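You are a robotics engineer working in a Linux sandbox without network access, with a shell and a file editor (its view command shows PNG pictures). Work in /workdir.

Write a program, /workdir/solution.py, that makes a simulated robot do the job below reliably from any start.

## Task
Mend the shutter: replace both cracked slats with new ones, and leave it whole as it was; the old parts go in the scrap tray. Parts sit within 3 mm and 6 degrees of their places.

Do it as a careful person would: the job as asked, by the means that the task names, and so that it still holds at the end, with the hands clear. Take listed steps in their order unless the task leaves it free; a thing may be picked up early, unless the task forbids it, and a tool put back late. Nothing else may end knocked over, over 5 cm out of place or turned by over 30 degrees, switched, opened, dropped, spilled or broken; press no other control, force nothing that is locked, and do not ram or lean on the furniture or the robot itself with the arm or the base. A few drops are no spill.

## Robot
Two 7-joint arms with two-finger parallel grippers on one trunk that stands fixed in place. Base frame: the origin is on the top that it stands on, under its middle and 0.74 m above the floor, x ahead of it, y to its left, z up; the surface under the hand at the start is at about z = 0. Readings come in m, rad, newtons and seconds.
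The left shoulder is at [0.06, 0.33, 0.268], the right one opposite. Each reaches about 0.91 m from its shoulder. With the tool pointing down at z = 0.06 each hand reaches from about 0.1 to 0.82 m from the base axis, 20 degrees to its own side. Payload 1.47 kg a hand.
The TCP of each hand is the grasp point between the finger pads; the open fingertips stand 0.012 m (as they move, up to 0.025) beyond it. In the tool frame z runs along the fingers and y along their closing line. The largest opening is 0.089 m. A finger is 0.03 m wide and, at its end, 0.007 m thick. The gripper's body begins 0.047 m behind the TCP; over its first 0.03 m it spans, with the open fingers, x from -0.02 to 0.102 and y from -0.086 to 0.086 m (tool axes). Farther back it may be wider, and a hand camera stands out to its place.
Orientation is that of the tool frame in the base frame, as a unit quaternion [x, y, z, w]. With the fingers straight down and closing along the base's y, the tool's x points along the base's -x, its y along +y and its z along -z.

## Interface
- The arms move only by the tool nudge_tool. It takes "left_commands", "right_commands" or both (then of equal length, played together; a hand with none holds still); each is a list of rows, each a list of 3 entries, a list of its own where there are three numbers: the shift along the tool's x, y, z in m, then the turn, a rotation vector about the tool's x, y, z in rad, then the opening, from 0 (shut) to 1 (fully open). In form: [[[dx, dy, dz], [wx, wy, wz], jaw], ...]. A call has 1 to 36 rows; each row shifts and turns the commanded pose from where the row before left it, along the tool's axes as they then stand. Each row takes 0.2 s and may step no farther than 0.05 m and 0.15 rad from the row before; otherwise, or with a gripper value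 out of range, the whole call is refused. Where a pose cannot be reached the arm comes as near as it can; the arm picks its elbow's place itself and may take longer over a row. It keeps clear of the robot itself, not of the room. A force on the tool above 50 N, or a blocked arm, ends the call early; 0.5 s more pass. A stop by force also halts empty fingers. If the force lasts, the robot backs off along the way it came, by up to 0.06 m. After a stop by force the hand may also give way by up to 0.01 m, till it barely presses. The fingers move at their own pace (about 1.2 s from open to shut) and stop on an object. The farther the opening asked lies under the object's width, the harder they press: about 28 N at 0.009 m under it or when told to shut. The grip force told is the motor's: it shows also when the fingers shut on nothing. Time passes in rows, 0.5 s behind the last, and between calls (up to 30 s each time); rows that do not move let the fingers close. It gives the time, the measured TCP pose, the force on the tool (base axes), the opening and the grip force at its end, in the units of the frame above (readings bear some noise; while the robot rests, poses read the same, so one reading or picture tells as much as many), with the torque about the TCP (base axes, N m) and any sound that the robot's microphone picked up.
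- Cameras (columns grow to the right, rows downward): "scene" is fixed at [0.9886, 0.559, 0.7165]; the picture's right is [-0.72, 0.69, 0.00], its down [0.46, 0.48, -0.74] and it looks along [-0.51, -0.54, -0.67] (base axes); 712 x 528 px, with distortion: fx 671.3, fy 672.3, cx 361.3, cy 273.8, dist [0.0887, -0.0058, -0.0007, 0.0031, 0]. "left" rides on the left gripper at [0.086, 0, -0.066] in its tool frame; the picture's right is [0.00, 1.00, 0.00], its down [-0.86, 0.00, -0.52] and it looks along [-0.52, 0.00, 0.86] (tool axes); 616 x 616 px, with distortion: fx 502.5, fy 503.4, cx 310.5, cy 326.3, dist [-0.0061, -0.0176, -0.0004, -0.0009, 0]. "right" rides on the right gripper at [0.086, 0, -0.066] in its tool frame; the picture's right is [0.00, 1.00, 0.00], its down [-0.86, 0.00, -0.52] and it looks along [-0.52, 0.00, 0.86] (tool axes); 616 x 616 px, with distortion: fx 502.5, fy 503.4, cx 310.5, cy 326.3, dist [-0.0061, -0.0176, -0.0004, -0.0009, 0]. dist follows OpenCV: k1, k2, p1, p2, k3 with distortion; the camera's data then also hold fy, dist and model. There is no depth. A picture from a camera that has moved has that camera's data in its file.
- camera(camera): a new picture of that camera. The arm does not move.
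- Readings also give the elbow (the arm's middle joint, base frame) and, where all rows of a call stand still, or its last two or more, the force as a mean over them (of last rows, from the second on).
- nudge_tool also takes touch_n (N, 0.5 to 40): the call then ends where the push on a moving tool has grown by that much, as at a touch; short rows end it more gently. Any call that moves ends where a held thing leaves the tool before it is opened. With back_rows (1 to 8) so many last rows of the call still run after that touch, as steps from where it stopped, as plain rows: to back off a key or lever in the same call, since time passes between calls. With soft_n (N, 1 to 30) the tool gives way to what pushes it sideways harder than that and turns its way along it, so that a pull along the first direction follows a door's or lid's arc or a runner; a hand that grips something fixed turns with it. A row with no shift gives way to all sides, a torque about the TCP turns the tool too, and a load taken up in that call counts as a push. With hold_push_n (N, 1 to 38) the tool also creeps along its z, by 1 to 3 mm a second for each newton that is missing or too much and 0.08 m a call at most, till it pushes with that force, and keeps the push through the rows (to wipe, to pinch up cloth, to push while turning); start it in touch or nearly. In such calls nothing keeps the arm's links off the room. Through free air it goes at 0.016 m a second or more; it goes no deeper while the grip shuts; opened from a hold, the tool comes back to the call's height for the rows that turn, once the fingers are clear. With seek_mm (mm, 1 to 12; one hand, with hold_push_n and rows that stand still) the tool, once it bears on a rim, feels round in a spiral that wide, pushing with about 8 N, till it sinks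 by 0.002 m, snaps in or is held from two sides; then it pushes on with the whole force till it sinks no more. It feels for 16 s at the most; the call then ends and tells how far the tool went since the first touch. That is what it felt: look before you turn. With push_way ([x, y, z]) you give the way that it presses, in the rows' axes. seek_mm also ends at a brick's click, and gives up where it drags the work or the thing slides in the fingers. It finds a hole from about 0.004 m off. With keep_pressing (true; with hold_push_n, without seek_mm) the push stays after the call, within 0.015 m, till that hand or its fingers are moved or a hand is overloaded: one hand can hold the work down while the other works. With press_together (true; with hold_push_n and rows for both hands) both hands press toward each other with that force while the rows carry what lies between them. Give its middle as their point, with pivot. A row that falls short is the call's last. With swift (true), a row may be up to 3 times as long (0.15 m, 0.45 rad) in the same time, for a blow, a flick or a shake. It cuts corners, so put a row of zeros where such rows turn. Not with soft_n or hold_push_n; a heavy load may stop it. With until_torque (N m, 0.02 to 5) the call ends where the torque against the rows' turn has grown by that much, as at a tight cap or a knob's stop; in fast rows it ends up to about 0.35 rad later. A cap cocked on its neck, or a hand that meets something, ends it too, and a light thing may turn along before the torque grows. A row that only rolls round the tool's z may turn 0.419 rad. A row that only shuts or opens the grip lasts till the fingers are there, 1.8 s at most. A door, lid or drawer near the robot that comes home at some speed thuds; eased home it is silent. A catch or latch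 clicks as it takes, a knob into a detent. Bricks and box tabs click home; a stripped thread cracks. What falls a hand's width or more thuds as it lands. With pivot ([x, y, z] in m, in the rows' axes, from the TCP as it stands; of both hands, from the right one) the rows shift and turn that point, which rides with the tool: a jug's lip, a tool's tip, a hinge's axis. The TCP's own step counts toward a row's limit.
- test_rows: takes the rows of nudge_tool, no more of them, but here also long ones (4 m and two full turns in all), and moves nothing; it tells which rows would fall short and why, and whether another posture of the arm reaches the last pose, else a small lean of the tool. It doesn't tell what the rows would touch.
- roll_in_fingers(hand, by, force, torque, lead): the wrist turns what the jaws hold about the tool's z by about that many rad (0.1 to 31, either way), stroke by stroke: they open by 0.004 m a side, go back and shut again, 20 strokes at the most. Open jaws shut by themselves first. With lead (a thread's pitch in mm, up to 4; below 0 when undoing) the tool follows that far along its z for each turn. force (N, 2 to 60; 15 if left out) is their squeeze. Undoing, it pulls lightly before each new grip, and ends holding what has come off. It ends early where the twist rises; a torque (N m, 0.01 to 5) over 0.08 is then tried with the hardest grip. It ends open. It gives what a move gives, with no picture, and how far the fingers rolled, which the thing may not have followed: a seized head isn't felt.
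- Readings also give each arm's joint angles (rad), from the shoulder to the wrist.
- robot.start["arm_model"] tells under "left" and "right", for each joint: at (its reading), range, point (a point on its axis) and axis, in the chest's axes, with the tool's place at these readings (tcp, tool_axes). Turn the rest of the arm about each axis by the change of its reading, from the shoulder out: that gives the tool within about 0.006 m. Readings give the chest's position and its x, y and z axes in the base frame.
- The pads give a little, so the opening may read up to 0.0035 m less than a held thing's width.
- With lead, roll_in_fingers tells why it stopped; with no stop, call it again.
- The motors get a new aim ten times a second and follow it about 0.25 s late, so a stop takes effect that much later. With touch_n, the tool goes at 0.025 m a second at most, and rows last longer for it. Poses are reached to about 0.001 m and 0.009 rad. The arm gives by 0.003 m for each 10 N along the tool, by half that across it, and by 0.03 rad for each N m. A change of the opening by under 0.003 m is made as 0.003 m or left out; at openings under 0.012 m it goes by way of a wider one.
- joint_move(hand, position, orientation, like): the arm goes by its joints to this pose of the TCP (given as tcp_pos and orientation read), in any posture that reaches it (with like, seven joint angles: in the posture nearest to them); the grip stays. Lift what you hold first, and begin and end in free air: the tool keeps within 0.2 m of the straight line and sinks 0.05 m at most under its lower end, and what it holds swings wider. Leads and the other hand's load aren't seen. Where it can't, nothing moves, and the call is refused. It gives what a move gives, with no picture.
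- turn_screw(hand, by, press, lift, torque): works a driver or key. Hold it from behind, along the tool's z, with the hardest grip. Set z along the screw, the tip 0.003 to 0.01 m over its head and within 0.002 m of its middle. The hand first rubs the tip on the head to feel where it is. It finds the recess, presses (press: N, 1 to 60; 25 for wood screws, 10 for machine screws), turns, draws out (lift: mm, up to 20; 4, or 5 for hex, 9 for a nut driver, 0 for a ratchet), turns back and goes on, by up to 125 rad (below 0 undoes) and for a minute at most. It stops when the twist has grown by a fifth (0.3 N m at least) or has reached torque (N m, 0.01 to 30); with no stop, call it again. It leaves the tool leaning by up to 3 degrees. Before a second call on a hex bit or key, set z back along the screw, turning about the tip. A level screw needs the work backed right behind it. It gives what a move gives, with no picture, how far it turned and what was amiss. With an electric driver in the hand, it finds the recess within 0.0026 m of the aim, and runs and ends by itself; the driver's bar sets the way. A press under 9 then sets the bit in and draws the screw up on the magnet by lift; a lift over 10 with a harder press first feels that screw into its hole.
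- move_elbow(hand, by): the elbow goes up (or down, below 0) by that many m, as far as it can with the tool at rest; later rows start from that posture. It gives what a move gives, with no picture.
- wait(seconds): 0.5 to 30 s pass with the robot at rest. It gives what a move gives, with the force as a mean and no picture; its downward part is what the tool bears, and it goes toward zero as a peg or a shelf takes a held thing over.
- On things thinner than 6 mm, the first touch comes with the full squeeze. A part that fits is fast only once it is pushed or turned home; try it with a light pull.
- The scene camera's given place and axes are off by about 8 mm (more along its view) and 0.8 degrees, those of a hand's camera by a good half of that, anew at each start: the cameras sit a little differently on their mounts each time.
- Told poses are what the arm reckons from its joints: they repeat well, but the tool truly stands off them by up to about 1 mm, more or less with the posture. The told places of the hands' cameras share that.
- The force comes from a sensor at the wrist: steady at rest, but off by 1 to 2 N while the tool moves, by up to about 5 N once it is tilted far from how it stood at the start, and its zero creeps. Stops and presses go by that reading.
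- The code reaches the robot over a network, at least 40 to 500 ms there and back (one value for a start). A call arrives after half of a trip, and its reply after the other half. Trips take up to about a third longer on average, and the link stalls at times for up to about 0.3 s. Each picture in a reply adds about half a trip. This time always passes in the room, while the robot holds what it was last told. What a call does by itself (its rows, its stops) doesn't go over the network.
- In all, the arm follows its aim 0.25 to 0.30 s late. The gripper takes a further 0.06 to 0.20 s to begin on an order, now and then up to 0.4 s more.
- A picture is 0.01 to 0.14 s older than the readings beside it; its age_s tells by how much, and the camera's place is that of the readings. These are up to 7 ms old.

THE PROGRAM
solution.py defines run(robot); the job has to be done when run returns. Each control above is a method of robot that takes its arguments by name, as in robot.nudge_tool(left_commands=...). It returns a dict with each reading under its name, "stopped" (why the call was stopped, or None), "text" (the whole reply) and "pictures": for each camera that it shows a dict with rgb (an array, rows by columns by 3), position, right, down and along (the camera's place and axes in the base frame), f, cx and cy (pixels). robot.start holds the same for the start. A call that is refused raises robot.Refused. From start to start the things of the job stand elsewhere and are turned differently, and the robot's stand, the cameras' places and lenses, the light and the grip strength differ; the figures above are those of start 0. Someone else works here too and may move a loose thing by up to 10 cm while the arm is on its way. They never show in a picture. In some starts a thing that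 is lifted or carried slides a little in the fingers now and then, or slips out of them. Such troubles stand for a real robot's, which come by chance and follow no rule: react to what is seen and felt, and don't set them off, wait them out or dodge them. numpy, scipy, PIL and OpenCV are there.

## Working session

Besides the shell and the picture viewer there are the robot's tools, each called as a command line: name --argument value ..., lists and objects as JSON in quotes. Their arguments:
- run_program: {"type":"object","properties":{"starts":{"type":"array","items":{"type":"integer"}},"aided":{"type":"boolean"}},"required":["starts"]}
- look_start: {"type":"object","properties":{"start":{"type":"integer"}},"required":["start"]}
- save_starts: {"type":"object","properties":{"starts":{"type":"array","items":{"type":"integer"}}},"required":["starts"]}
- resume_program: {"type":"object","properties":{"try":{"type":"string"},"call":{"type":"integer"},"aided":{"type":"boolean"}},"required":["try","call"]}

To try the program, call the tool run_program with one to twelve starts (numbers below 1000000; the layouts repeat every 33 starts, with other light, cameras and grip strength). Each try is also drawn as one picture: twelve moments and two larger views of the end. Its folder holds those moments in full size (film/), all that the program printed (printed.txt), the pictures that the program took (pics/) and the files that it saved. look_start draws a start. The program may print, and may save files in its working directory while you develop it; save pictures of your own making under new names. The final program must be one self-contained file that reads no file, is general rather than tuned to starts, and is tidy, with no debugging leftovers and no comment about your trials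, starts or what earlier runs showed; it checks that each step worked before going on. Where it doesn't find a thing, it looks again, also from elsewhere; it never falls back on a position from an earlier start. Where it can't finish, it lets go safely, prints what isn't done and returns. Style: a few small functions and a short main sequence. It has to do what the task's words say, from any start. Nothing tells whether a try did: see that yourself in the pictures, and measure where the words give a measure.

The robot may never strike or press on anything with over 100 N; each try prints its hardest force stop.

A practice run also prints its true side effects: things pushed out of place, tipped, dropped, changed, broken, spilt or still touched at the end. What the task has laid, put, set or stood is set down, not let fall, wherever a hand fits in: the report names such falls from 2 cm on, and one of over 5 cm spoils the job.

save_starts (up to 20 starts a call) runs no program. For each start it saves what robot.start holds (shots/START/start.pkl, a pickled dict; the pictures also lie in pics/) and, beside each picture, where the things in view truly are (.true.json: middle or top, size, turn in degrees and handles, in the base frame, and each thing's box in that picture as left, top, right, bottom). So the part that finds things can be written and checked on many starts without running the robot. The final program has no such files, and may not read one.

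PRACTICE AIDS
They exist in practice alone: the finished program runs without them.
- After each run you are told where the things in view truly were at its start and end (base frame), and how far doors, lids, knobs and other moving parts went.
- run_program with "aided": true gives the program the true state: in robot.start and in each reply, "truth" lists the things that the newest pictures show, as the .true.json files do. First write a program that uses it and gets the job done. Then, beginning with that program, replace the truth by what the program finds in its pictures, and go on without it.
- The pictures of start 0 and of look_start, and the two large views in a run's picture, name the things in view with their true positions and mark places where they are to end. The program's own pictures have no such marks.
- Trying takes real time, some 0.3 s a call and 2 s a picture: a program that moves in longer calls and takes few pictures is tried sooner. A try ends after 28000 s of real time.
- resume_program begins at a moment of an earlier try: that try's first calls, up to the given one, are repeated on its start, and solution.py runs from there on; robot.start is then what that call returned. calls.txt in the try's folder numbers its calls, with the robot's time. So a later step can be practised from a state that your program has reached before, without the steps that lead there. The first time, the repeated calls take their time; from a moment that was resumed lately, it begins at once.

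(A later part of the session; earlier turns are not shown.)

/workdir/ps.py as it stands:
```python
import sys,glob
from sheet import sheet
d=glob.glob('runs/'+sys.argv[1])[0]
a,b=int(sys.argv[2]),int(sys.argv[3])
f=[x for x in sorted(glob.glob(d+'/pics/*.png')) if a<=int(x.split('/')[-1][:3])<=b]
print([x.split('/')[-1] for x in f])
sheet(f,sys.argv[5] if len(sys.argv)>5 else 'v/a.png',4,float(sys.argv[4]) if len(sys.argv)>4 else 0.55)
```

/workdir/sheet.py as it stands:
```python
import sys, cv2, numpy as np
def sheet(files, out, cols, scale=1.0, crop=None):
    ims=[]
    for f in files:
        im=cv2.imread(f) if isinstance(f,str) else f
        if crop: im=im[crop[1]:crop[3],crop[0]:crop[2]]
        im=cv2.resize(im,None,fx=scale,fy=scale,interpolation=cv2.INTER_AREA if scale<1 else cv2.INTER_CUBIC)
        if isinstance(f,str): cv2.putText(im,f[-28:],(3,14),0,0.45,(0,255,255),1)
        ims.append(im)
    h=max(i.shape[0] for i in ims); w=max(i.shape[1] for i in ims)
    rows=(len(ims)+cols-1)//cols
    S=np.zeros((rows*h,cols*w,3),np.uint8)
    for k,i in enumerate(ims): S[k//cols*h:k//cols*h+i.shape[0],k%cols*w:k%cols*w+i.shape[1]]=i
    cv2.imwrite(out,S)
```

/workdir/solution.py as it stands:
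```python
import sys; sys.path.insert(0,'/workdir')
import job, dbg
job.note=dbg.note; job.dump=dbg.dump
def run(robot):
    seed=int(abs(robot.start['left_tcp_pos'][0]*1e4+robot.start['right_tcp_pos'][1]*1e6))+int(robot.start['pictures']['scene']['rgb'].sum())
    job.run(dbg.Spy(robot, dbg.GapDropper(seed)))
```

run_program --starts '[160,162,163,165,170,172,174,176,180,182,186,191]' --aided true

```text
start 160: the program ran to its end; ended at 341 s after 223 calls; force stops 0; side effects: none; picture: runs/029_start160/film.png
truly, at the start (base frame, m): shutter slat middle [0.485, -0.09, 0.03], turned 90.0 degrees; shutter slat middle [0.485, -0.05, 0.03], turned 90.0 degrees; shutter slat middle [0.495, 0.28, 0.032], turned -174.0 degrees; shutter slat middle [0.495, 0.34, 0.032], turned -174.0 degrees; shutter slat middle [0.485, 0.07, 0.03], turned 90.0 degrees; shutter slat middle [0.485, 0.11, 0.03], turned 90.0 degrees; cover strip middle [0.574, 0.01, 0.053], turned 90.0 degrees; cover strip middle [0.396, 0.01, 0.053], turned 90.0 degrees; cracked slat middle [0.485, -0.01, 0.03], turned 90.0 degrees; cracked slat middle [0.485, 0.03, 0.03], turned 90.0 degrees; scrap tray top [0.495, -0.3, 0.014], turned 90.0 degrees; scrap tray middle [0.495, -0.3, 0.023], turned 90.0 degrees; shutter leaflet middle [0.207, 0.01, 0.133], turned 96.0 degrees; shutter frame middle [0.483, 0.01, 0.033], turned 90.0 degrees; shutter work board middle [0.505, 0.01, 0.014], turned 90.0 degrees
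truly, at the end (base frame, m): shutter slat middle [0.486, -0.091, 0.029], turned 90.0 degrees; shutter slat middle [0.486, -0.051, 0.029], turned 90.0 degrees; shutter slat middle [0.487, 0.029, 0.029], turned 90.0 degrees; shutter slat middle [0.487, -0.011, 0.029], turned 90.0 degrees; shutter slat middle [0.486, 0.069, 0.029], turned 90.0 degrees; shutter slat middle [0.486, 0.109, 0.029], turned 90.0 degrees; cover strip middle [0.575, 0.009, 0.053], turned 90.0 degrees; cover strip middle [0.397, 0.009, 0.053], turned 90.0 degrees; cracked slat middle [0.485, -0.323, 0.018], turned 90.0 degrees; cracked slat middle [0.486, -0.278, 0.018], turned 90.0 degrees; scrap tray top [0.496, -0.302, 0.014], turned 90.0 degrees; shutter frame middle [0.484, 0.009, 0.033], turned 90.0 degrees; shutter work board middle [0.505, 0.01, 0.014], turned 90.0 degrees; shutter leaflet middle [0.207, 0.01, 0.133], turned 96.0 degrees; scrap tray middle [0.496, -0.302, 0.023], turned 90.0 degrees
Trouble in fit_slat: the part slipped out of the fingers.
Done: both cracked slats are replaced and lie in the scrap tray, and the cover strips are back on.

start 162: the program ran to its end; ended at 336 s after 215 calls; force stops 0; side effects: none; picture: runs/029_start162/film.png
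truly, at the start (base frame, m): shutter slat middle [0.435, -0.09, 0.03], turned 90.0 degrees; shutter slat middle [0.435, -0.05, 0.03], turned 90.0 degrees; shutter slat middle [0.445, 0.28, 0.032], turned -174.0 degrees; shutter slat middle [0.445, 0.34, 0.032], turned -174.0 degrees; shutter slat middle [0.435, 0.07, 0.03], turned 90.0 degrees; shutter slat middle [0.435, 0.11, 0.03], turned 90.0 degrees; cover strip middle [0.524, 0.01, 0.053], turned 90.0 degrees; cover strip middle [0.346, 0.01, 0.053], turned 90.0 degrees; cracked slat middle [0.435, -0.01, 0.03], turned 90.0 degrees; cracked slat middle [0.435, 0.03, 0.03], turned 90.0 degrees; scrap tray top [0.445, -0.3, 0.014], turned 90.0 degrees; shutter frame middle [0.432, 0.01, 0.033], turned 90.0 degrees; shutter leaflet middle [0.179, 0.029, 0.133], turned 90.0 degrees; shutter work board middle [0.455, 0.01, 0.014], turned 90.0 degrees; scrap tray middle [0.445, -0.3, 0.023], turned 90.0 degrees
truly, at the end (base frame, m): shutter slat middle [0.436, -0.09, 0.029], turned 90.0 degrees; shutter slat middle [0.436, -0.05, 0.029], turned 90.0 degrees; shutter slat middle [0.437, 0.03, 0.029], turned 90.0 degrees; shutter slat middle [0.436, -0.01, 0.029], turned 90.0 degrees; shutter slat middle [0.436, 0.07, 0.029], turned 90.0 degrees; shutter slat middle [0.436, 0.11, 0.029], turned 90.0 degrees; cover strip middle [0.525, 0.01, 0.053], turned 90.0 degrees; cover strip middle [0.347, 0.01, 0.053], turned 90.0 degrees; cracked slat middle [0.43, -0.33, 0.018], turned 90.0 degrees; cracked slat middle [0.436, -0.277, 0.018], turned 90.0 degrees; scrap tray top [0.446, -0.301, 0.014], turned 90.0 degrees; shutter frame middle [0.433, 0.01, 0.033], turned 90.0 degrees; shutter work board middle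 [0.455, 0.01, 0.014], turned 90.0 degrees; shutter leaflet middle [0.179, 0.029, 0.133], turned 90.0 degrees; scrap tray middle [0.446, -0.301, 0.023], turned 90.0 degrees
Trouble in fit_slat: the part slipped out of the fingers.
Done: both cracked slats are replaced and lie in the scrap tray, and the cover strips are back on.

start 163: the program ran to its end; ended at 377 s after 231 calls; force stops 0; side effects: none; picture: runs/029_start163/film.png
truly, at the start (base frame, m): shutter slat middle [0.485, -0.04, 0.03], turned 90.0 degrees; shutter slat middle [0.485, 0.0, 0.03], turned 90.0 degrees; shutter slat middle [0.495, 0.33, 0.032], turned -174.0 degrees; shutter slat middle [0.495, 0.39, 0.032], turned -174.0 degrees; shutter slat middle [0.485, 0.12, 0.03], turned 90.0 degrees; shutter slat middle [0.485, 0.16, 0.03], turned 90.0 degrees; cover strip middle [0.574, 0.06, 0.053], turned 90.0 degrees; cover strip middle [0.396, 0.06, 0.053], turned 90.0 degrees; cracked slat middle [0.485, 0.04, 0.03], turned 90.0 degrees; cracked slat middle [0.485, 0.08, 0.03], turned 90.0 degrees; scrap tray top [0.495, -0.25, 0.014], turned 90.0 degrees; shutter frame middle [0.482, 0.06, 0.033], turned 90.0 degrees; shutter leaflet middle [0.192, 0.051, 0.133], turned 83.0 degrees; shutter work board middle [0.505, 0.06, 0.014], turned 90.0 degrees; scrap tray middle [0.495, -0.25, 0.023], turned 90.0 degrees
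truly, at the end (base frame, m): shutter slat middle [0.486, -0.041, 0.029], turned 90.0 degrees; shutter slat middle [0.486, -0.001, 0.029], turned 90.0 degrees; shutter slat middle [0.486, 0.079, 0.029], turned 90.0 degrees; shutter slat middle [0.486, 0.039, 0.029], turned 90.0 degrees; shutter slat middle [0.486, 0.119, 0.029], turned 90.0 degrees; shutter slat middle [0.486, 0.159, 0.029], turned 90.0 degrees; cover strip middle [0.575, 0.06, 0.053], turned 90.0 degrees; cover strip middle [0.397, 0.06, 0.053], turned 90.0 degrees; cracked slat middle [0.485, -0.273, 0.018], turned 89.0 degrees; cracked slat middle [0.484, -0.229, 0.018], turned 90.0 degrees; scrap tray top [0.497, -0.251, 0.014], turned 90.0 degrees; shutter frame middle [0.483, 0.06, 0.033], turned 90.0 degrees; shutter work board middle [0.505, 0.06, 0.014], turned 90.0 degrees; shutter leaflet middle [0.192, 0.051, 0.133], turned 83.0 degrees; scrap tray middle [0.497, -0.251, 0.023], turned 90.0 degrees
Trouble in fit_slat: the part slipped out of the fingers.
Trouble in fit_strip: the part is not where it was seen.
Done: both cracked slats are replaced and lie in the scrap tray, and the cover strips are back on.

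start 165: the program ran to its end; ended at 331 s after 213 calls; force stops 0; side effects: none; picture: runs/029_start165/film.png
truly, at the start (base frame, m): shutter slat middle [0.485, -0.04, 0.03], turned 90.0 degrees; shutter slat middle [0.485, 0.0, 0.03], turned 90.0 degrees; shutter slat middle [0.495, 0.33, 0.032], turned -174.0 degrees; shutter slat middle [0.495, 0.39, 0.032], turned -174.0 degrees; shutter slat middle [0.485, 0.12, 0.03], turned 90.0 degrees; shutter slat middle [0.485, 0.16, 0.03], turned 90.0 degrees; cover strip middle [0.574, 0.06, 0.053], turned 90.0 degrees; cover strip middle [0.396, 0.06, 0.053], turned 90.0 degrees; cracked slat middle [0.485, 0.04, 0.03], turned 90.0 degrees; cracked slat middle [0.485, 0.08, 0.03], turned 90.0 degrees; scrap tray top [0.495, -0.25, 0.014], turned 90.0 degrees; scrap tray middle [0.495, -0.25, 0.023], turned 90.0 degrees; shutter frame middle [0.483, 0.06, 0.033], turned 90.0 degrees; shutter leaflet middle [0.189, 0.032, 0.133], turned 87.0 degrees; shutter work board middle [0.505, 0.06, 0.014], turned 90.0 degrees
truly, at the end (base frame, m): shutter slat middle [0.486, -0.04, 0.029], turned 90.0 degrees; shutter slat middle [0.486, 0.0, 0.029], turned 90.0 degrees; shutter slat middle [0.486, 0.08, 0.029], turned 90.0 degrees; shutter slat middle [0.485, 0.04, 0.029], turned 90.0 degrees; shutter slat middle [0.486, 0.12, 0.029], turned 90.0 degrees; shutter slat middle [0.486, 0.16, 0.029], turned 90.0 degrees; cover strip middle [0.575, 0.06, 0.053], turned 90.0 degrees; cover strip middle [0.397, 0.06, 0.053], turned 90.0 degrees; cracked slat middle [0.485, -0.275, 0.018], turned 90.0 degrees; cracked slat middle [0.488, -0.228, 0.018], turned 89.0 degrees; scrap tray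 top [0.496, -0.252, 0.014], turned 90.0 degrees; shutter frame middle [0.484, 0.06, 0.033], turned 90.0 degrees; shutter work board middle [0.505, 0.06, 0.014], turned 90.0 degrees; shutter leaflet middle [0.189, 0.032, 0.133], turned 87.0 degrees; scrap tray middle [0.496, -0.252, 0.023], turned 90.0 degrees
Trouble in fit_slat: the part slipped out of the fingers.
Done: both cracked slats are replaced and lie in the scrap tray, and the cover strips are back on.

start 170: the program ran to its end; ended at 435 s after 226 calls; force stops 0; side effects: none; picture: runs/029_start170/film.png
truly, at the start (base frame, m): shutter slat middle [0.485, -0.04, 0.03], turned 90.0 degrees; shutter slat middle [0.485, 0.0, 0.03], turned 90.0 degrees; shutter slat middle [0.495, 0.33, 0.032], turned -174.0 degrees; shutter slat middle [0.495, 0.39, 0.032], turned -174.0 degrees; shutter slat middle [0.485, 0.12, 0.03], turned 90.0 degrees; shutter slat middle [0.485, 0.16, 0.03], turned 90.0 degrees; cover strip middle [0.574, 0.06, 0.053], turned 90.0 degrees; cover strip middle [0.396, 0.06, 0.053], turned 90.0 degrees; cracked slat middle [0.485, 0.04, 0.03], turned 90.0 degrees; cracked slat middle [0.485, 0.08, 0.03], turned 90.0 degrees; scrap tray top [0.495, -0.25, 0.014], turned 90.0 degrees; shutter frame middle [0.483, 0.06, 0.033], turned 90.0 degrees; scrap tray middle [0.495, -0.25, 0.023], turned 90.0 degrees; shutter work board middle [0.505, 0.06, 0.014], turned 90.0 degrees; shutter leaflet middle [0.195, 0.045, 0.133], turned 86.0 degrees
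truly, at the end (base frame, m): shutter slat middle [0.486, -0.041, 0.029], turned 90.0 degrees; shutter slat middle [0.486, -0.001, 0.029], turned 90.0 degrees; shutter slat middle [0.486, 0.079, 0.029], turned 90.0 degrees; shutter slat middle [0.486, 0.039, 0.029], turned 90.0 degrees; shutter slat middle [0.486, 0.119, 0.029], turned 90.0 degrees; shutter slat middle [0.486, 0.159, 0.029], turned 90.0 degrees; cover strip middle [0.575, 0.059, 0.053], turned 90.0 degrees; cover strip middle [0.397, 0.059, 0.053], turned 90.0 degrees; cracked slat middle [0.485, -0.27, 0.018], turned 89.0 degrees; cracked slat middle [0.486, -0.227, 0.018], turned 89.0 degrees; scrap tray top [0.496, -0.251, 0.014], turned 90.0 degrees; shutter frame middle [0.484, 0.059, 0.033], turned 90.0 degrees; shutter work board middle [0.505, 0.06, 0.014], turned 90.0 degrees; shutter leaflet middle [0.195, 0.045, 0.133], turned 86.0 degrees; scrap tray middle [0.496, -0.251, 0.023], turned 90.0 degrees
Trouble in fit_slat: the part slipped out of the fingers.
Trouble in fit_slat: the part is not where it was seen.
Done: both cracked slats are replaced and lie in the scrap tray, and the cover strips are back on.

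start 172: the program ran to its end; ended at 365 s after 219 calls; force stops 0; side effects: none; picture: runs/029_start172/film.png
truly, at the start (base frame, m): shutter slat middle [0.485, -0.04, 0.03], turned 90.0 degrees; shutter slat middle [0.485, 0.0, 0.03], turned 90.0 degrees; shutter slat middle [0.495, 0.33, 0.032], turned -174.0 degrees; shutter slat middle [0.495, 0.39, 0.032], turned -174.0 degrees; shutter slat middle [0.485, 0.12, 0.03], turned 90.0 degrees; shutter slat middle [0.485, 0.16, 0.03], turned 90.0 degrees; cover strip middle [0.574, 0.06, 0.053], turned 90.0 degrees; cover strip middle [0.396, 0.06, 0.053], turned 90.0 degrees; cracked slat middle [0.485, 0.04, 0.03], turned 90.0 degrees; cracked slat middle [0.485, 0.08, 0.03], turned 90.0 degrees; scrap tray top [0.495, -0.25, 0.014], turned 90.0 degrees; shutter leaflet middle [0.216, 0.054, 0.133], turned 87.0 degrees; scrap tray middle [0.495, -0.25, 0.023], turned 90.0 degrees; shutter frame middle [0.483, 0.06, 0.033], turned 90.0 degrees; shutter work board middle [0.505, 0.06, 0.014], turned 90.0 degrees
truly, at the end (base frame, m): shutter slat middle [0.485, -0.041, 0.029], turned 90.0 degrees; shutter slat middle [0.485, -0.001, 0.029], turned 90.0 degrees; shutter slat middle [0.485, 0.079, 0.029], turned 90.0 degrees; shutter slat middle [0.485, 0.039, 0.029], turned 90.0 degrees; shutter slat middle [0.485, 0.119, 0.029], turned 90.0 degrees; shutter slat middle [0.485, 0.159, 0.029], turned 90.0 degrees; cover strip middle [0.574, 0.059, 0.053], turned 90.0 degrees; cover strip middle [0.396, 0.059, 0.053], turned 90.0 degrees; cracked slat middle [0.482, -0.273, 0.018], turned 90.0 degrees; cracked slat middle [0.485, -0.227, 0.018], turned 90.0 degrees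; scrap tray top [0.495, -0.251, 0.014], turned 90.0 degrees; shutter frame middle [0.483, 0.059, 0.033], turned 90.0 degrees; shutter work board middle [0.505, 0.06, 0.014], turned 90.0 degrees; shutter leaflet middle [0.216, 0.054, 0.133], turned 87.0 degrees; scrap tray middle [0.495, -0.251, 0.023], turned 90.0 degrees
Trouble in fit_slat: the part slipped out of the fingers.
Done: both cracked slats are replaced and lie in the scrap tray, and the cover strips are back on.

start 174: the program ran to its end; ended at 381 s after 214 calls; force stops 0; side effects: none; picture: runs/029_start174/film.png
truly, at the start (base frame, m): shutter slat middle [0.385, -0.018, 0.03], turned 45.0 degrees; shutter slat middle [0.414, 0.011, 0.03], turned 45.0 degrees; shutter slat middle [0.654, 0.237, 0.032], turned 141.0 degrees; shutter slat middle [0.696, 0.279, 0.032], turned 141.0 degrees; shutter slat middle [0.499, 0.096, 0.03], turned 45.0 degrees; shutter slat middle [0.527, 0.124, 0.03], turned 45.0 degrees; cover strip middle [0.519, -0.01, 0.053], turned 45.0 degrees; cover strip middle [0.393, 0.116, 0.053], turned 45.0 degrees; cracked slat middle [0.442, 0.039, 0.03], turned 45.0 degrees; cracked slat middle [0.47, 0.067, 0.03], turned 45.0 degrees; scrap tray top [0.244, -0.173, 0.014], turned 45.0 degrees; shutter leaflet middle [0.299, 0.32, 0.133], turned 51.0 degrees; shutter frame middle [0.454, 0.055, 0.033], turned 45.0 degrees; shutter work board middle [0.47, 0.039, 0.014], turned 45.0 degrees; scrap tray middle [0.244, -0.173, 0.023], turned 45.0 degrees
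truly, at the end (base frame, m): shutter slat middle [0.386, -0.018, 0.029], turned 45.0 degrees; shutter slat middle [0.414, 0.01, 0.029], turned 45.0 degrees; shutter slat middle [0.471, 0.067, 0.029], turned 45.0 degrees; shutter slat middle [0.443, 0.038, 0.029], turned 45.0 degrees; shutter slat middle [0.499, 0.095, 0.029], turned 45.0 degrees; shutter slat middle [0.528, 0.123, 0.029], turned 45.0 degrees; cover strip middle [0.52, -0.01, 0.053], turned 45.0 degrees; cover strip middle [0.394, 0.115, 0.053], turned 45.0 degrees; cracked slat middle [0.222, -0.181, 0.018], turned 44.0 degrees; cracked slat middle [0.253, -0.15, 0.018], turned 44.0 degrees; scrap tray top [0.245, -0.176, 0.014], turned 45.0 degrees; shutter frame middle [0.455, 0.054, 0.033], turned 45.0 degrees; shutter work board middle [0.471, 0.039, 0.014], turned 45.0 degrees; scrap tray middle [0.245, -0.176, 0.023], turned 45.0 degrees; shutter leaflet middle [0.299, 0.32, 0.133], turned 51.0 degrees
Trouble in fit_slat: the part slipped out of the fingers.
Done: both cracked slats are replaced and lie in the scrap tray, and the cover strips are back on.

start 176: the program ran to its end; ended at 620 s after 283 calls; force stops 0; side effects: none; picture: runs/029_start176/film.png
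truly, at the start (base frame, m): shutter slat middle [0.385, -0.088, 0.03], turned 45.0 degrees; shutter slat middle [0.414, -0.06, 0.03], turned 45.0 degrees; shutter slat middle [0.654, 0.166, 0.032], turned 141.0 degrees; shutter slat middle [0.697, 0.209, 0.032], turned 141.0 degrees; shutter slat middle [0.499, 0.025, 0.03], turned 45.0 degrees; shutter slat middle [0.527, 0.053, 0.03], turned 45.0 degrees; cover strip middle [0.519, -0.081, 0.053], turned 45.0 degrees; cover strip middle [0.393, 0.045, 0.053], turned 45.0 degrees; cracked slat middle [0.442, -0.032, 0.03], turned 45.0 degrees; cracked slat middle [0.47, -0.003, 0.03], turned 45.0 degrees; scrap tray top [0.244, -0.244, 0.014], turned 45.0 degrees; scrap tray middle [0.244, -0.244, 0.023], turned 45.0 degrees; shutter frame middle [0.454, -0.016, 0.033], turned 45.0 degrees; shutter work board middle [0.47, -0.032, 0.014], turned 45.0 degrees
truly, at the end (base frame, m): shutter slat middle [0.385, -0.088, 0.029], turned 45.0 degrees; shutter slat middle [0.413, -0.06, 0.029], turned 45.0 degrees; shutter slat middle [0.654, 0.166, 0.032], turned 159.0 degrees; shutter slat middle [0.624, 0.147, 0.023], turned 45.0 degrees; shutter slat middle [0.498, 0.025, 0.029], turned 45.0 degrees; shutter slat middle [0.526, 0.053, 0.029], turned 45.0 degrees; cover strip middle [0.566, -0.128, 0.017], turned 45.0 degrees; cover strip middle [0.566, -0.128, 0.03], turned 45.0 degrees; cracked slat middle [0.22, -0.253, 0.018], turned 44.0 degrees; cracked slat middle [0.47, -0.003, 0.029], turned 45.0 degrees; scrap tray top [0.244, -0.245, 0.014], turned 45.0 degrees; shutter frame middle [0.454, -0.016, 0.033], turned 45.0 degrees; shutter work board middle [0.47, -0.032, 0.014], turned 45.0 degrees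; scrap tray middle [0.244, -0.245, 0.023], turned 45.0 degrees
Trouble in fit_slat: the part slipped out of the fingers.
Trouble in fit_slat: the fingers have no room round the part.
Trouble in fit_slat: the fingers have no room round the part.
Trouble in fit_slat: the fingers have no room round the part.
Trouble in fit_slat: the fingers have no room round the part.
Trouble in fit_slat: the fingers have no room round the part.
Trouble in fit_slat: the fingers have no room round the part.
Trouble in fit_slat: the fingers have no room round the part.
Trouble in fit_slat: the fingers have no room round the part.
Trouble in fit_slat: the fingers have no room round the part.
Trouble in fit_slat: the fingers have no room round the part.
Trouble in fit_slat: the fingers have no room round the part.
Not done: 1 old slats to scrap, 2 new slats to fit, 2 cover strips to snap on; fit_slat keeps failing.

start 180: the program ran to its end; ended at 434 s after 252 calls; force stops 0; side effects: none; picture: runs/029_start180/film.png
truly, at the start (base frame, m): shutter slat middle [0.315, -0.018, 0.03], turned 45.0 degrees; shutter slat middle [0.343, 0.011, 0.03], turned 45.0 degrees; shutter slat middle [0.583, 0.237, 0.032], turned 141.0 degrees; shutter slat middle [0.626, 0.279, 0.032], turned 141.0 degrees; shutter slat middle [0.428, 0.096, 0.03], turned 45.0 degrees; shutter slat middle [0.456, 0.124, 0.03], turned 45.0 degrees; cover strip middle [0.448, -0.01, 0.053], turned 45.0 degrees; cover strip middle [0.322, 0.116, 0.053], turned 45.0 degrees; cracked slat middle [0.371, 0.039, 0.03], turned 45.0 degrees; cracked slat middle [0.4, 0.067, 0.03], turned 45.0 degrees; scrap tray top [0.173, -0.173, 0.014], turned 45.0 degrees; shutter leaflet middle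 [0.256, 0.296, 0.133], turned 45.0 degrees; shutter frame middle [0.384, 0.055, 0.033], turned 45.0 degrees; shutter work board middle [0.4, 0.039, 0.014], turned 45.0 degrees
truly, at the end (base frame, m): shutter slat middle [0.315, -0.018, 0.029], turned 45.0 degrees; shutter slat middle [0.343, 0.01, 0.029], turned 45.0 degrees; shutter slat middle [0.4, 0.067, 0.029], turned 45.0 degrees; shutter slat middle [0.371, 0.039, 0.029], turned 45.0 degrees; shutter slat middle [0.428, 0.095, 0.029], turned 45.0 degrees; shutter slat middle [0.456, 0.124, 0.029], turned 45.0 degrees; cover strip middle [0.449, -0.01, 0.053], turned 45.0 degrees; cover strip middle [0.323, 0.116, 0.053], turned 45.0 degrees; cracked slat middle [0.15, -0.182, 0.018], turned 44.0 degrees; cracked slat middle [0.183, -0.151, 0.018], turned 44.0 degrees; scrap tray top [0.174, -0.174, 0.014], turned 45.0 degrees; shutter frame middle [0.384, 0.055, 0.033], turned 45.0 degrees; shutter work board middle [0.4, 0.039, 0.014], turned 45.0 degrees; shutter leaflet middle [0.269, 0.29, 0.133], turned 48.0 degrees; scrap tray middle [0.174, -0.174, 0.023], turned 45.0 degrees
Trouble in fit_slat: the part slipped out of the fingers.
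Trouble in fit_slat: the part is not where it was seen.
Done: both cracked slats are replaced and lie in the scrap tray, and the cover strips are back on.

start 182: the program ran to its end; ended at 440 s after 235 calls; force stops 0; side effects: none; picture: runs/029_start182/film.png
truly, at the start (base frame, m): shutter slat middle [0.386, -0.018, 0.03], turned 45.0 degrees; shutter slat middle [0.414, 0.01, 0.03], turned 45.0 degrees; shutter slat middle [0.654, 0.237, 0.032], turned 141.0 degrees; shutter slat middle [0.697, 0.279, 0.032], turned 141.0 degrees; shutter slat middle [0.499, 0.095, 0.029], turned 45.0 degrees; shutter slat middle [0.527, 0.124, 0.029], turned 45.0 degrees; cover strip middle [0.52, -0.01, 0.053], turned 45.0 degrees; cover strip middle [0.394, 0.116, 0.053], turned 45.0 degrees; cracked slat middle [0.442, 0.039, 0.029], turned 45.0 degrees; cracked slat middle [0.47, 0.067, 0.029], turned 45.0 degrees; scrap tray top [0.244, -0.173, 0.014], turned 45.0 degrees; shutter leaflet middle [0.335, 0.432, 0.076], turned 61.0 degrees; scrap tray middle [0.244, -0.173, 0.023], turned 45.0 degrees; shutter frame middle [0.455, 0.054, 0.033], turned 45.0 degrees; shutter work board middle [0.47, 0.039, 0.014], turned 45.0 degrees
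truly, at the end (base frame, m): shutter slat middle [0.386, -0.017, 0.029], turned 45.0 degrees; shutter slat middle [0.414, 0.011, 0.029], turned 45.0 degrees; shutter slat middle [0.471, 0.067, 0.029], turned 45.0 degrees; shutter slat middle [0.442, 0.039, 0.029], turned 45.0 degrees; shutter slat middle [0.499, 0.096, 0.029], turned 45.0 degrees; shutter slat middle [0.527, 0.124, 0.029], turned 45.0 degrees; cover strip middle [0.52, -0.01, 0.053], turned 45.0 degrees; cover strip middle [0.394, 0.116, 0.053], turned 45.0 degrees; cracked slat middle [0.219, -0.182, 0.018], turned 44.0 degrees; cracked slat middle [0.252, -0.149, 0.018], turned 44.0 degrees; scrap tray top [0.245, -0.175, 0.014], turned 45.0 degrees; shutter frame middle [0.455, 0.055, 0.033], turned 45.0 degrees; shutter work board middle [0.471, 0.039, 0.014], turned 45.0 degrees; scrap tray middle [0.245, -0.175, 0.023], turned 45.0 degrees; shutter leaflet middle [0.335, 0.432, 0.076], turned 61.0 degrees
Trouble in fit_slat: the part slipped out of the fingers.
Trouble in fit_slat: the part is not where it was seen.
Done: both cracked slats are replaced and lie in the scrap tray, and the cover strips are back on.

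start 186: the program ran to its end; ended at 372 s after 219 calls; force stops 0; side effects: none; picture: runs/029_start186/film.png
truly, at the start (base frame, m): shutter slat middle [0.385, -0.088, 0.029], turned 45.0 degrees; shutter slat middle [0.414, -0.06, 0.029], turned 45.0 degrees; shutter slat middle [0.654, 0.166, 0.032], turned 141.0 degrees; shutter slat middle [0.697, 0.209, 0.032], turned 141.0 degrees; shutter slat middle [0.499, 0.025, 0.029], turned 45.0 degrees; shutter slat middle [0.527, 0.054, 0.03], turned 45.0 degrees; cover strip middle [0.519, -0.08, 0.053], turned 45.0 degrees; cover strip middle [0.393, 0.045, 0.053], turned 45.0 degrees; cracked slat middle [0.442, -0.032, 0.029], turned 45.0 degrees; cracked slat middle [0.47, -0.003, 0.029], turned 45.0 degrees; scrap tray top [0.244, -0.244, 0.014], turned 45.0 degrees; scrap tray middle [0.244, -0.244, 0.023], turned 45.0 degrees; shutter frame middle [0.455, -0.016, 0.033], turned 45.0 degrees; shutter work board middle [0.47, -0.032, 0.014], turned 45.0 degrees
truly, at the end (base frame, m): shutter slat middle [0.386, -0.089, 0.029], turned 45.0 degrees; shutter slat middle [0.414, -0.061, 0.029], turned 45.0 degrees; shutter slat middle [0.471, -0.004, 0.029], turned 45.0 degrees; shutter slat middle [0.443, -0.033, 0.029], turned 45.0 degrees; shutter slat middle [0.499, 0.024, 0.029], turned 45.0 degrees; shutter slat middle [0.527, 0.052, 0.029], turned 45.0 degrees; cover strip middle [0.52, -0.081, 0.053], turned 45.0 degrees; cover strip middle [0.394, 0.045, 0.053], turned 45.0 degrees; cracked slat middle [0.219, -0.253, 0.018], turned 45.0 degrees; cracked slat middle [0.253, -0.22, 0.018], turned 44.0 degrees; scrap tray top [0.245, -0.246, 0.014], turned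 45.0 degrees; shutter frame middle [0.455, -0.017, 0.033], turned 45.0 degrees; shutter work board middle [0.471, -0.032, 0.014], turned 45.0 degrees; scrap tray middle [0.245, -0.246, 0.023], turned 45.0 degrees
Trouble in fit_slat: the part slipped out of the fingers.
Done: both cracked slats are replaced and lie in the scrap tray, and the cover strips are back on.

start 191: the program ran to its end; ended at 384 s after 237 calls; force stops 0; side effects: none; picture: runs/029_start191/film.png
truly, at the start (base frame, m): shutter slat middle [0.385, -0.018, 0.03], turned 45.0 degrees; shutter slat middle [0.414, 0.011, 0.03], turned 45.0 degrees; shutter slat middle [0.654, 0.237, 0.032], turned 141.0 degrees; shutter slat middle [0.696, 0.279, 0.032], turned 141.0 degrees; shutter slat middle [0.499, 0.096, 0.03], turned 45.0 degrees; shutter slat middle [0.527, 0.124, 0.03], turned 45.0 degrees; cover strip middle [0.519, -0.01, 0.053], turned 45.0 degrees; cover strip middle [0.393, 0.116, 0.053], turned 45.0 degrees; cracked slat middle [0.442, 0.039, 0.03], turned 45.0 degrees; cracked slat middle [0.47, 0.067, 0.03], turned 45.0 degrees; scrap tray top [0.244, -0.173, 0.014], turned 45.0 degrees; shutter leaflet middle [0.276, 0.296, 0.133], turned 44.0 degrees; shutter frame middle [0.454, 0.055, 0.033], turned 45.0 degrees; shutter work board middle [0.47, 0.039, 0.014], turned 45.0 degrees; scrap tray middle [0.244, -0.173, 0.023], turned 45.0 degrees
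truly, at the end (base frame, m): shutter slat middle [0.386, -0.018, 0.029], turned 45.0 degrees; shutter slat middle [0.414, 0.011, 0.029], turned 45.0 degrees; shutter slat middle [0.471, 0.068, 0.029], turned 45.0 degrees; shutter slat middle [0.443, 0.039, 0.029], turned 45.0 degrees; shutter slat middle [0.499, 0.096, 0.029], turned 45.0 degrees; shutter slat middle [0.527, 0.124, 0.029], turned 45.0 degrees; cover strip middle [0.52, -0.01, 0.053], turned 45.0 degrees; cover strip middle [0.394, 0.116, 0.053], turned 45.0 degrees; cracked slat middle [0.221, -0.181, 0.018], turned 44.0 degrees; cracked slat middle [0.252, -0.152, 0.018], turned 45.0 degrees; scrap tray top [0.245, -0.175, 0.014], turned 45.0 degrees; shutter frame middle [0.455, 0.055, 0.033], turned 45.0 degrees; shutter work board middle [0.471, 0.039, 0.014], turned 45.0 degrees; scrap tray middle [0.245, -0.175, 0.023], turned 45.0 degrees; shutter leaflet middle [0.279, 0.294, 0.133], turned 45.0 degrees
Trouble in remove_strip: the part slipped out of the fingers.
Trouble in fit_slat: the part slipped out of the fingers.
Done: both cracked slats are replaced and lie in the scrap tray, and the cover strips are back on.
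```

```bash
cd /workdir && cp final.py solution.py; ./ev '029_start1[6-9]*' 150 | grep -v "^Done\|^Trouble\|1.600" | awk '/^==/{n=0} n++<22'; grep -c make_room runs/029*/log.txt
```

```text
== 029_start160
 DROP gap 0.33081021749637657 0.24003655094098067
 slip
 TRUE shutter slat [0.487,0.249,0.028] yaw 90.0 tilt 90 
 # scan [0.4872 0.249 0.0282] ypr=[-1.19 -0.45 -0.09] 0.961
in(-0.0 -0.8 7.6) 
== 029_start162
 DROP gap 0.271711409403433 0.23029576004418728
 slip
 TRUE shutter slat [0.442,0.239,0.028] yaw -92.0 tilt 90 
 # scan [0.4409 0.2397 0.0278] ypr=[-0.33 -1.03 0.27] 0.949
== 029_start163
 DROP gap 0.271972958214599 0.23462340815639782
 slip
 TRUE shutter slat [0.491,0.293,0.028] yaw -77.0 tilt 90 
 # scan [0.4903 0.2925 0.028 ] ypr=[0.19 -1.4 0.03] 0.989
 # TROUBLE the part is not where it was seen
 TRUE cover strip [0.462,0.272,0.017] yaw 0.0 tilt 0 
 # scan [0.461 0.2715 0.0166] ypr=[0.59 0.16 0.09] 2.147
== 029_start165
 DROP gap 0.33276159634188557 0.20892835701055223
 slip
 TRUE shutter slat [0.485,0.268,0.041] yaw 90.0 tilt 90 
 # scan [0.4846 0.2689 0.0405] ypr=[-1.02 -0.67 0.12] 0.954
== 029_start170
 DROP gap 0.2708305743449214 0.2236029184182466
 slip
 TRUE shutter slat [0.489,0.296,0.024] yaw 90.0 tilt 45 
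 # scan [0.4876 0.2976 0.027 ] ypr=[-0.03 -9.51 -0.03] 0.950
 # TROUBLE the part is not where it was seen
 # scan [0.4884 0.2956 0.0239] ypr=[-179.58 43.87 -0.31] 0.935
== 029_start172
 DROP gap 0.32933885285523173 0.22641789551676267
 slip
 TRUE shutter slat [0.487,0.286,0.028] yaw -91.0 tilt 90 
 # scan [0.4869 0.284 0.0287] ypr=[0.04 -2.26 0.31] 0.777
 # scan [0.4868 0.2856 0.0286] ypr=[-0.22 2.53 0.1 ] 0.728
== 029_start174
 DROP gap 0.3311628753347814 0.24021830593851912
 slip
 TRUE shutter slat [0.628,0.221,0.028] yaw -137.0 tilt 90 
 # scan [0.6273 0.2219 0.028 ] ypr=[-44.59 -0.41 -0.03] 1.173
 TRUE scrap tray [0.245,-0.176,0.023] yaw 45.0 tilt 0 [0.01,0.035]
== 029_start176
 # plan left -1.153 [-10. 0. 0.1 0. -0. 0. ] 0.023
 DROP gap 0.3307304945117701 0.21879284771664692
 slip
 TRUE shutter slat [0.625,0.148,0.03] yaw 45.0 tilt 12 
 # scan [0.6263 0.1498 0.0241] ypr=[134.85 60. -179.71] 1.265
 # plan left 12
 # plan left 5.200 [-155. 0. 1.5 -0. -0. 0. ] 0.034
 TRUE cover strip [0.566,-0.128,0.03] yaw 45.0 tilt 0 
 # scan [0.6244 0.147 0.0242] ypr=[-45.08 -46.44 -0.03] 1.573
 # plan left 12
 # drag [0. 0.016 0. ]
 # TROUBLE the fingers have no room round the part
 # scan [0.6245 0.1468 0.024 ] ypr=[135.1 47.17 179.96] 1.653
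 # plan left 12
 # drag [0. 0.012 0. ]
 # TROUBLE the fingers have no room round the part
 # scan [0.6244 0.1466 0.0241] ypr=[-45.03 -47.28 0.05] 1.507
 # plan left 12
 # drag [0. 0.012 0. ]
 # TROUBLE the fingers have no room round the part
 # scan [0.624 0.1467 0.0239] ypr=[-44.92 -48.14 0.05] 1.610
== 029_start180
 TRUE scrap tray [0.173,-0.173,0.023] yaw 45.0 tilt 0 [0.01,0.035]
 DROP gap 0.2703713927174989 0.21844101628621182
 slip
 TRUE shutter leaflet [0.268,0.29,0.133] yaw 48.0 tilt 0 [0.0,0.265]
 TRUE shutter slat [0.543,0.204,0.041] yaw -142.0 tilt 90 
 # scan [0.5436 0.2025 0.0416] ypr=[-45.97 -0.14 0.13] 0.732
 # scan [0.5439 0.2027 0.0415] ypr=[-45.99 0.28 0.04] 0.628
 # TROUBLE the part is not where it was seen
 # scan [0.5436 0.2024 0.0416] ypr=[-45.91 -0.06 0.07] 0.688
 # scan [0.5432 0.2027 0.0413] ypr=[-46.08 -0.52 0.11] 0.583
== 029_start182
 DROP gap 0.3309371088288528 0.2064027542890615
 slip
 TRUE shutter slat [0.602,0.198,0.041] yaw -133.0 tilt 90 
 # scan [0.602 0.1974 0.0412] ypr=[-45.36 -0.39 0.1 ] 0.859
 # scan [0.602 0.1979 0.0405] ypr=[-45.35 0.01 -0.07] 0.539
 # TROUBLE the part is not where it was seen
 # scan [0.6019 0.1973 0.0413] ypr=[-45.34 -0.16 0.02] 0.664
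 # scan [0.6018 0.1978 0.0404] ypr=[-45.45 -0.28 -0.02] 0.522
== 029_start186
 # plan left -1.200 [-10. 0. 0.1 0. 0. 0. ] 0.023
 DROP gap 0.2708094533061946 0.23796163529994546
 slip
 TRUE shutter slat [0.63,0.144,0.028] yaw -135.0 tilt 90 
 # scan [0.6292 0.1439 0.0281] ypr=[-44.22 -0.46 0.03] 1.204
 # plan left 0.889 [-0. -2.9 -0.3 -8. -0. -0. ] 0.036
== 029_start191
 47 l t=75 remove_strip>go p=[0.5478,0.1593,0.0897] f=[0.0,0.3,-0.4] o=0.0 STOP (left hand): the held thing left the tool; the commanded pose is now t
 slip
 TRUE cover strip [0.466,0.147,0.053] yaw 12.0 tilt 0 
 # scan [0.4668 0.1472 0.0523] ypr=[11.97 1.62 0.05] 0.969
 TRUE shutter leaflet [0.278,0.294,0.133] yaw 45.0 tilt 0 [0.0,0.265]
 DROP gap 0.33232154609654785 0.21259133099577468
 slip
 TRUE shutter slat [0.605,0.203,0.041] yaw 53.0 tilt 90 
 # scan [0.6057 0.2034 0.0404] ypr=[-44.59 -1.2 0.1 ] 0.633
 # scan [0.6059 0.2035 0.0403] ypr=[-44.65 -0.42 0.04] 0.900
runs/029_start160/log.txt:0
runs/029_start162/log.txt:0
runs/029_start163/log.txt:0
runs/029_start165/log.txt:0
runs/029_start170/log.txt:0
runs/029_start172/log.txt:0
runs/029_start174/log.txt:0
runs/029_start176/log.txt:24
runs/029_start180/log.txt:0
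runs/029_start182/log.txt:0
runs/029_start186/log.txt:0
runs/029_start191/log.txt:0
```

```bash
cd /workdir && grep -n -A22 "plan left 5.200" runs/029_start176/log.txt | cut -c1-190; grep -n -m2 -A9 "# drag" runs/029_start176/log.txt | cut -c1-190; grep "TRUE shutter slat" runs/029_start176/log.txt; python ps.py 029_start176 140 200; grep -n -m1 -B12 -A6 "not where" runs/029_start180/log.txt | cut -c1-170
```

```text
136:    # plan left 5.200 [-155.     0.     1.5   -0.    -0.     0. ] 0.034
137- 91 l t=179 fit_slat>fetch_upright>fetch>make_room>remove_strip>fetch_upright>fetch>pick>go p=[0.5286, 0.2057, 0.1153] f=[0.0, 0.3, -0.2] o=0.0336  
138- 92 l t=180 fit_slat>fetch_upright>fetch>make_room>remove_strip>fetch_upright>fetch>pick>go p=[0.5286, 0.2057, 0.0588] f=[0.0, -0.1, 0.0] o=0.0336  
139- 93 l t=181 fit_slat>fetch_upright>fetch>make_room>remove_strip>fetch_upright>fetch>pick>go p=[0.5277, 0.2062, 0.0604] f=[0.1, -0.1, 0.2] o=0.0336  
140- 94 PIC left fit_slat>fetch_upright>fetch>make_room>remove_strip>fetch_upright>fetch>pick>look
141-    # marks 0 0
142- 95 l t=184 fit_slat>fetch_upright>fetch>make_room>remove_strip>fetch_upright>fetch>pick p=[0.5288, 0.2056, 0.0347] f=[-0.3, 0.0, 0.6] o=0.0336  
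143- 96 l t=186 fit_slat>fetch_upright>fetch>make_room>remove_strip>fetch_upright>fetch>pick>close_on>grip>jaws p=[0.5288, 0.2056, 0.0352] f=[-0.2, 0.5, 0.7] o=0.024  
144- 97 l t=189 fit_slat>fetch_upright>fetch>make_room>remove_strip>fetch_upright>fetch>lift>back p=[0.5288, 0.2055, 0.0899] f=[-0.1, 0.0, -0.5] o=0.024  
145-      TRUE shutter slat [0.625, 0.148, 0.024] yaw 45.0 tilt 45 [0.009, 0.039]
146- 98 l t=193 fit_slat>fetch_upright>fetch>make_room>remove_strip>go p=[0.486, -0.2072, 0.1036] f=[-0.1, 0.1, -0.5] o=0.024  
147-      TRUE cover strip [0.567, -0.126, 0.086] yaw 45.0 tilt 0 [0.078, 0.093]
148- 99 PIC left fit_slat>fetch_upright>fetch>make_room>remove_strip>look
149-    # held [ 2.37  1.17  3.45  0.13 -0.88  0.2 ] 0.862
150-100 l t=195 fit_slat>fetch_upright>fetch>make_room>remove_strip>put_down>go p=[0.4833, -0.2101, 0.082] f=[-0.1, 0.0, -0.8] o=0.024  
151-      TRUE cover strip [0.564, -0.129, 0.061] yaw 45.0 tilt 1 [0.052, 0.07]
152-101 l t=198 fit_slat>fetch_upright>fetch>make_room>remove_strip>put_down p=[0.4843, -0.2094, 0.0482] f=[-0.1, -0.4, 0.5] o=0.024  STOP TOUCH
153-      TRUE cover strip [0.566, -0.128, 0.03] yaw 45.0 tilt 0 [0.023, 0.036]
154-102 l t=199 fit_slat>fetch_upright>fetch>make_room>remove_strip>put_down>jaws p=[0.4843, -0.2093, 0.0481] f=[-0.1, -0.1, 0.2] o=0.0352  
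155-103 l t=200 fit_slat>fetch_upright>fetch>make_room>remove_strip>put_down>back p=[0.4841, -0.2091, 0.0823] f=[-0.3, 0.1, -0.6] o=0.0352  
156-104 l t=202 fit_slat>fetch_upright>fetch>make_room>remove_strip>put_down>rise p=[0.4843, -0.2084, 0.1509] f=[-0.2, 0.2, 0.0] o=0.0352  
157-105 l t=204 fit_slat>fetch_upright>fetch>make_room>search>scan>look_at>jaws p=[0.4844, -0.2085, 0.1508] f=[-0.3, 0.0, 0.0] o=0.0888  
158-106 l t=208 fit_slat>fetch_upright>fetch>make_room>search>scan>look_at>unwind p=[0.612, 0.1701, 0.2085] f=[-0.3, -0.1, -0.2] o=0.0888  
167:    # drag [0.    0.016 0.   ]
168-113 l t=232 fit_slat>fetch_upright>fetch>pick>drag>go p=[0.624, 0.1472, 0.1283] f=[-0.7, 0.2, 0.2] o=0.0  
169-114 l t=234 fit_slat>fetch_upright>fetch>pick>drag>go p=[0.6246, 0.1456, 0.0782] f=[-0.3, 0.0, -0.1] o=0.0  
170-115 l t=236 fit_slat>fetch_upright>fetch>pick>drag p=[0.6246, 0.1467, 0.0575] f=[-0.5, -0.1, 0.2] o=0.0  STOP TOUCH
171-116 l t=238 fit_slat>fetch_upright>fetch>pick>drag p=[0.6138, 0.136, 0.044] f=[-0.3, 0.0, -0.1] o=0.0  
172-117 l t=240 fit_slat>fetch_upright>fetch>pick>drag>rise p=[0.6131, 0.1363, 0.1499] f=[-0.5, 0.2, -0.1] o=0.0  
173-    # TROUBLE the fingers have no room round the part
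174-118 l t=241 recover>free_hands>let_go>jaws p=[0.6134, 0.1362, 0.15] f=[-0.3, 0.0, 0.0] o=0.012  
175-119 l t=242 recover>free_hands>let_go>back p=[0.6133, 0.1364, 0.179] f=[-0.3, 0.2, -0.3] o=0.012  
176-120 l t=244 recover>free_hands>let_go>rise p=[0.6135, 0.1364, 0.1792] f=[0.0, 0.0, 0.0] o=0.012  
--
187:    # drag [0.    0.012 0.   ]
188-129 l t=272 fit_slat>fetch_upright>fetch>pick>drag>go p=[0.6241, 0.1468, 0.1285] f=[-0.3, 0.1, 0.1] o=0.0  
189-130 l t=273 fit_slat>fetch_upright>fetch>pick>drag>go p=[0.6256, 0.1465, 0.0787] f=[0.1, -0.2, 0.2] o=0.0  
190-131 l t=276 fit_slat>fetch_upright>fetch>pick>drag p=[0.6246, 0.1461, 0.0569] f=[-1.1, -0.1, 0.4] o=0.0  STOP TOUCH
191-132 l t=278 fit_slat>fetch_upright>fetch>pick>drag p=[0.6158, 0.1383, 0.048] f=[-0.3, 0.1, 0.1] o=0.0  
192-133 l t=279 fit_slat>fetch_upright>fetch>pick>drag>rise p=[0.6161, 0.1382, 0.1497] f=[-0.6, 0.2, 0.2] o=0.0  
193-    # TROUBLE the fingers have no room round the part
194-134 l t=281 recover>free_hands>let_go>jaws p=[0.6163, 0.1382, 0.1492] f=[-0.2, 0.1, 0.1] o=0.012  
195-135 l t=282 recover>free_hands>let_go>back p=[0.616, 0.1386, 0.1789] f=[-0.4, 0.1, 0.0] o=0.012  
196-136 l t=283 recover>free_hands>let_go>rise p=[0.6161, 0.1385, 0.1791] f=[-0.3, 0.1, 0.2] o=0.012  
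      TRUE shutter slat [0.696, 0.208, 0.082] yaw -130.0 tilt 90 [0.064, 0.1]
      TRUE shutter slat [0.625, 0.148, 0.03] yaw 45.0 tilt 12 [0.022, 0.037]
      TRUE shutter slat [0.625, 0.148, 0.024] yaw 45.0 tilt 45 [0.009, 0.039]
['141_left.png', '155_left.png', '157_left.png', '159_left.png', '173_left.png', '175_left.png', '177_left.png', '191_left.png', '193_left.png', '195_left.png']
203-132 l t=220 recover>search>scan>look_at>unwind p=[0.5289, 0.2234, 0.2083] f=[0.0, 0.0, 1.0] o=0.0888  
204-133 PIC left recover>search>scan>look_at>look
205-134 l t=223 recover>search>scan>look_at>unwind p=[0.5299, 0.1136, 0.1847] f=[0.6, 0.5, -0.7] o=0.0888  
206-135 PIC left recover>search>scan>look_at>look
207-    # scan [0.5439 0.2027 0.0415] ypr=[-45.99   0.28   0.04] 0.628
208-136 l t=240 recover>search>unwind p=[0.5489, 0.1726, 0.2502] f=[0.0, 0.0, 0.4] o=0.0888  
209-    # plan left -1.600 [ 0.  -0.   0.1  0.   0.   0. ] 0.023
210-    # plan left -1.600 [ 0.  -0.   0.1  0.   0.   0. ] 0.023
211-137 l t=243 fit_slat>fetch_upright>fetch>pick>go p=[0.5568, 0.1873, 0.1426] f=[0.0, 0.0, 0.3] o=0.0228  
212-138 l t=244 fit_slat>fetch_upright>fetch>pick>go p=[0.5585, 0.1885, 0.0889] f=[0.1, -0.3, 0.4] o=0.0228  
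213-139 PIC left fit_slat>fetch_upright>fetch>pick>look
214-    # marks 1 9
215:    # TROUBLE the part is not where it was seen
216-140 l t=245 recover>free_hands>let_go>jaws p=[0.5582, 0.1886, 0.0889] f=[0.1, -0.2, 0.2] o=0.0348  
217-141 l t=246 recover>free_hands>let_go>back p=[0.558, 0.1888, 0.1184] f=[0.3, 0.0, -0.2] o=0.0348  
218-142 l t=247 recover>free_hands>let_go>rise p=[0.5582, 0.1887, 0.1503] f=[0.2, 0.0, 0.1] o=0.0348  
219-143 l t=249 recover>search>scan>look_at>jaws p=[0.5585, 0.1886, 0.1505] f=[0.2, 0.0, 0.0] o=0.0888  
220-144 l t=250 recover>search>scan>look_at>unwind p=[0.628, 0.2317, 0.186] f=[-0.2, -0.7, 0.8] o=0.0888  
221-145 PIC left recover>search>scan>look_at>look
```

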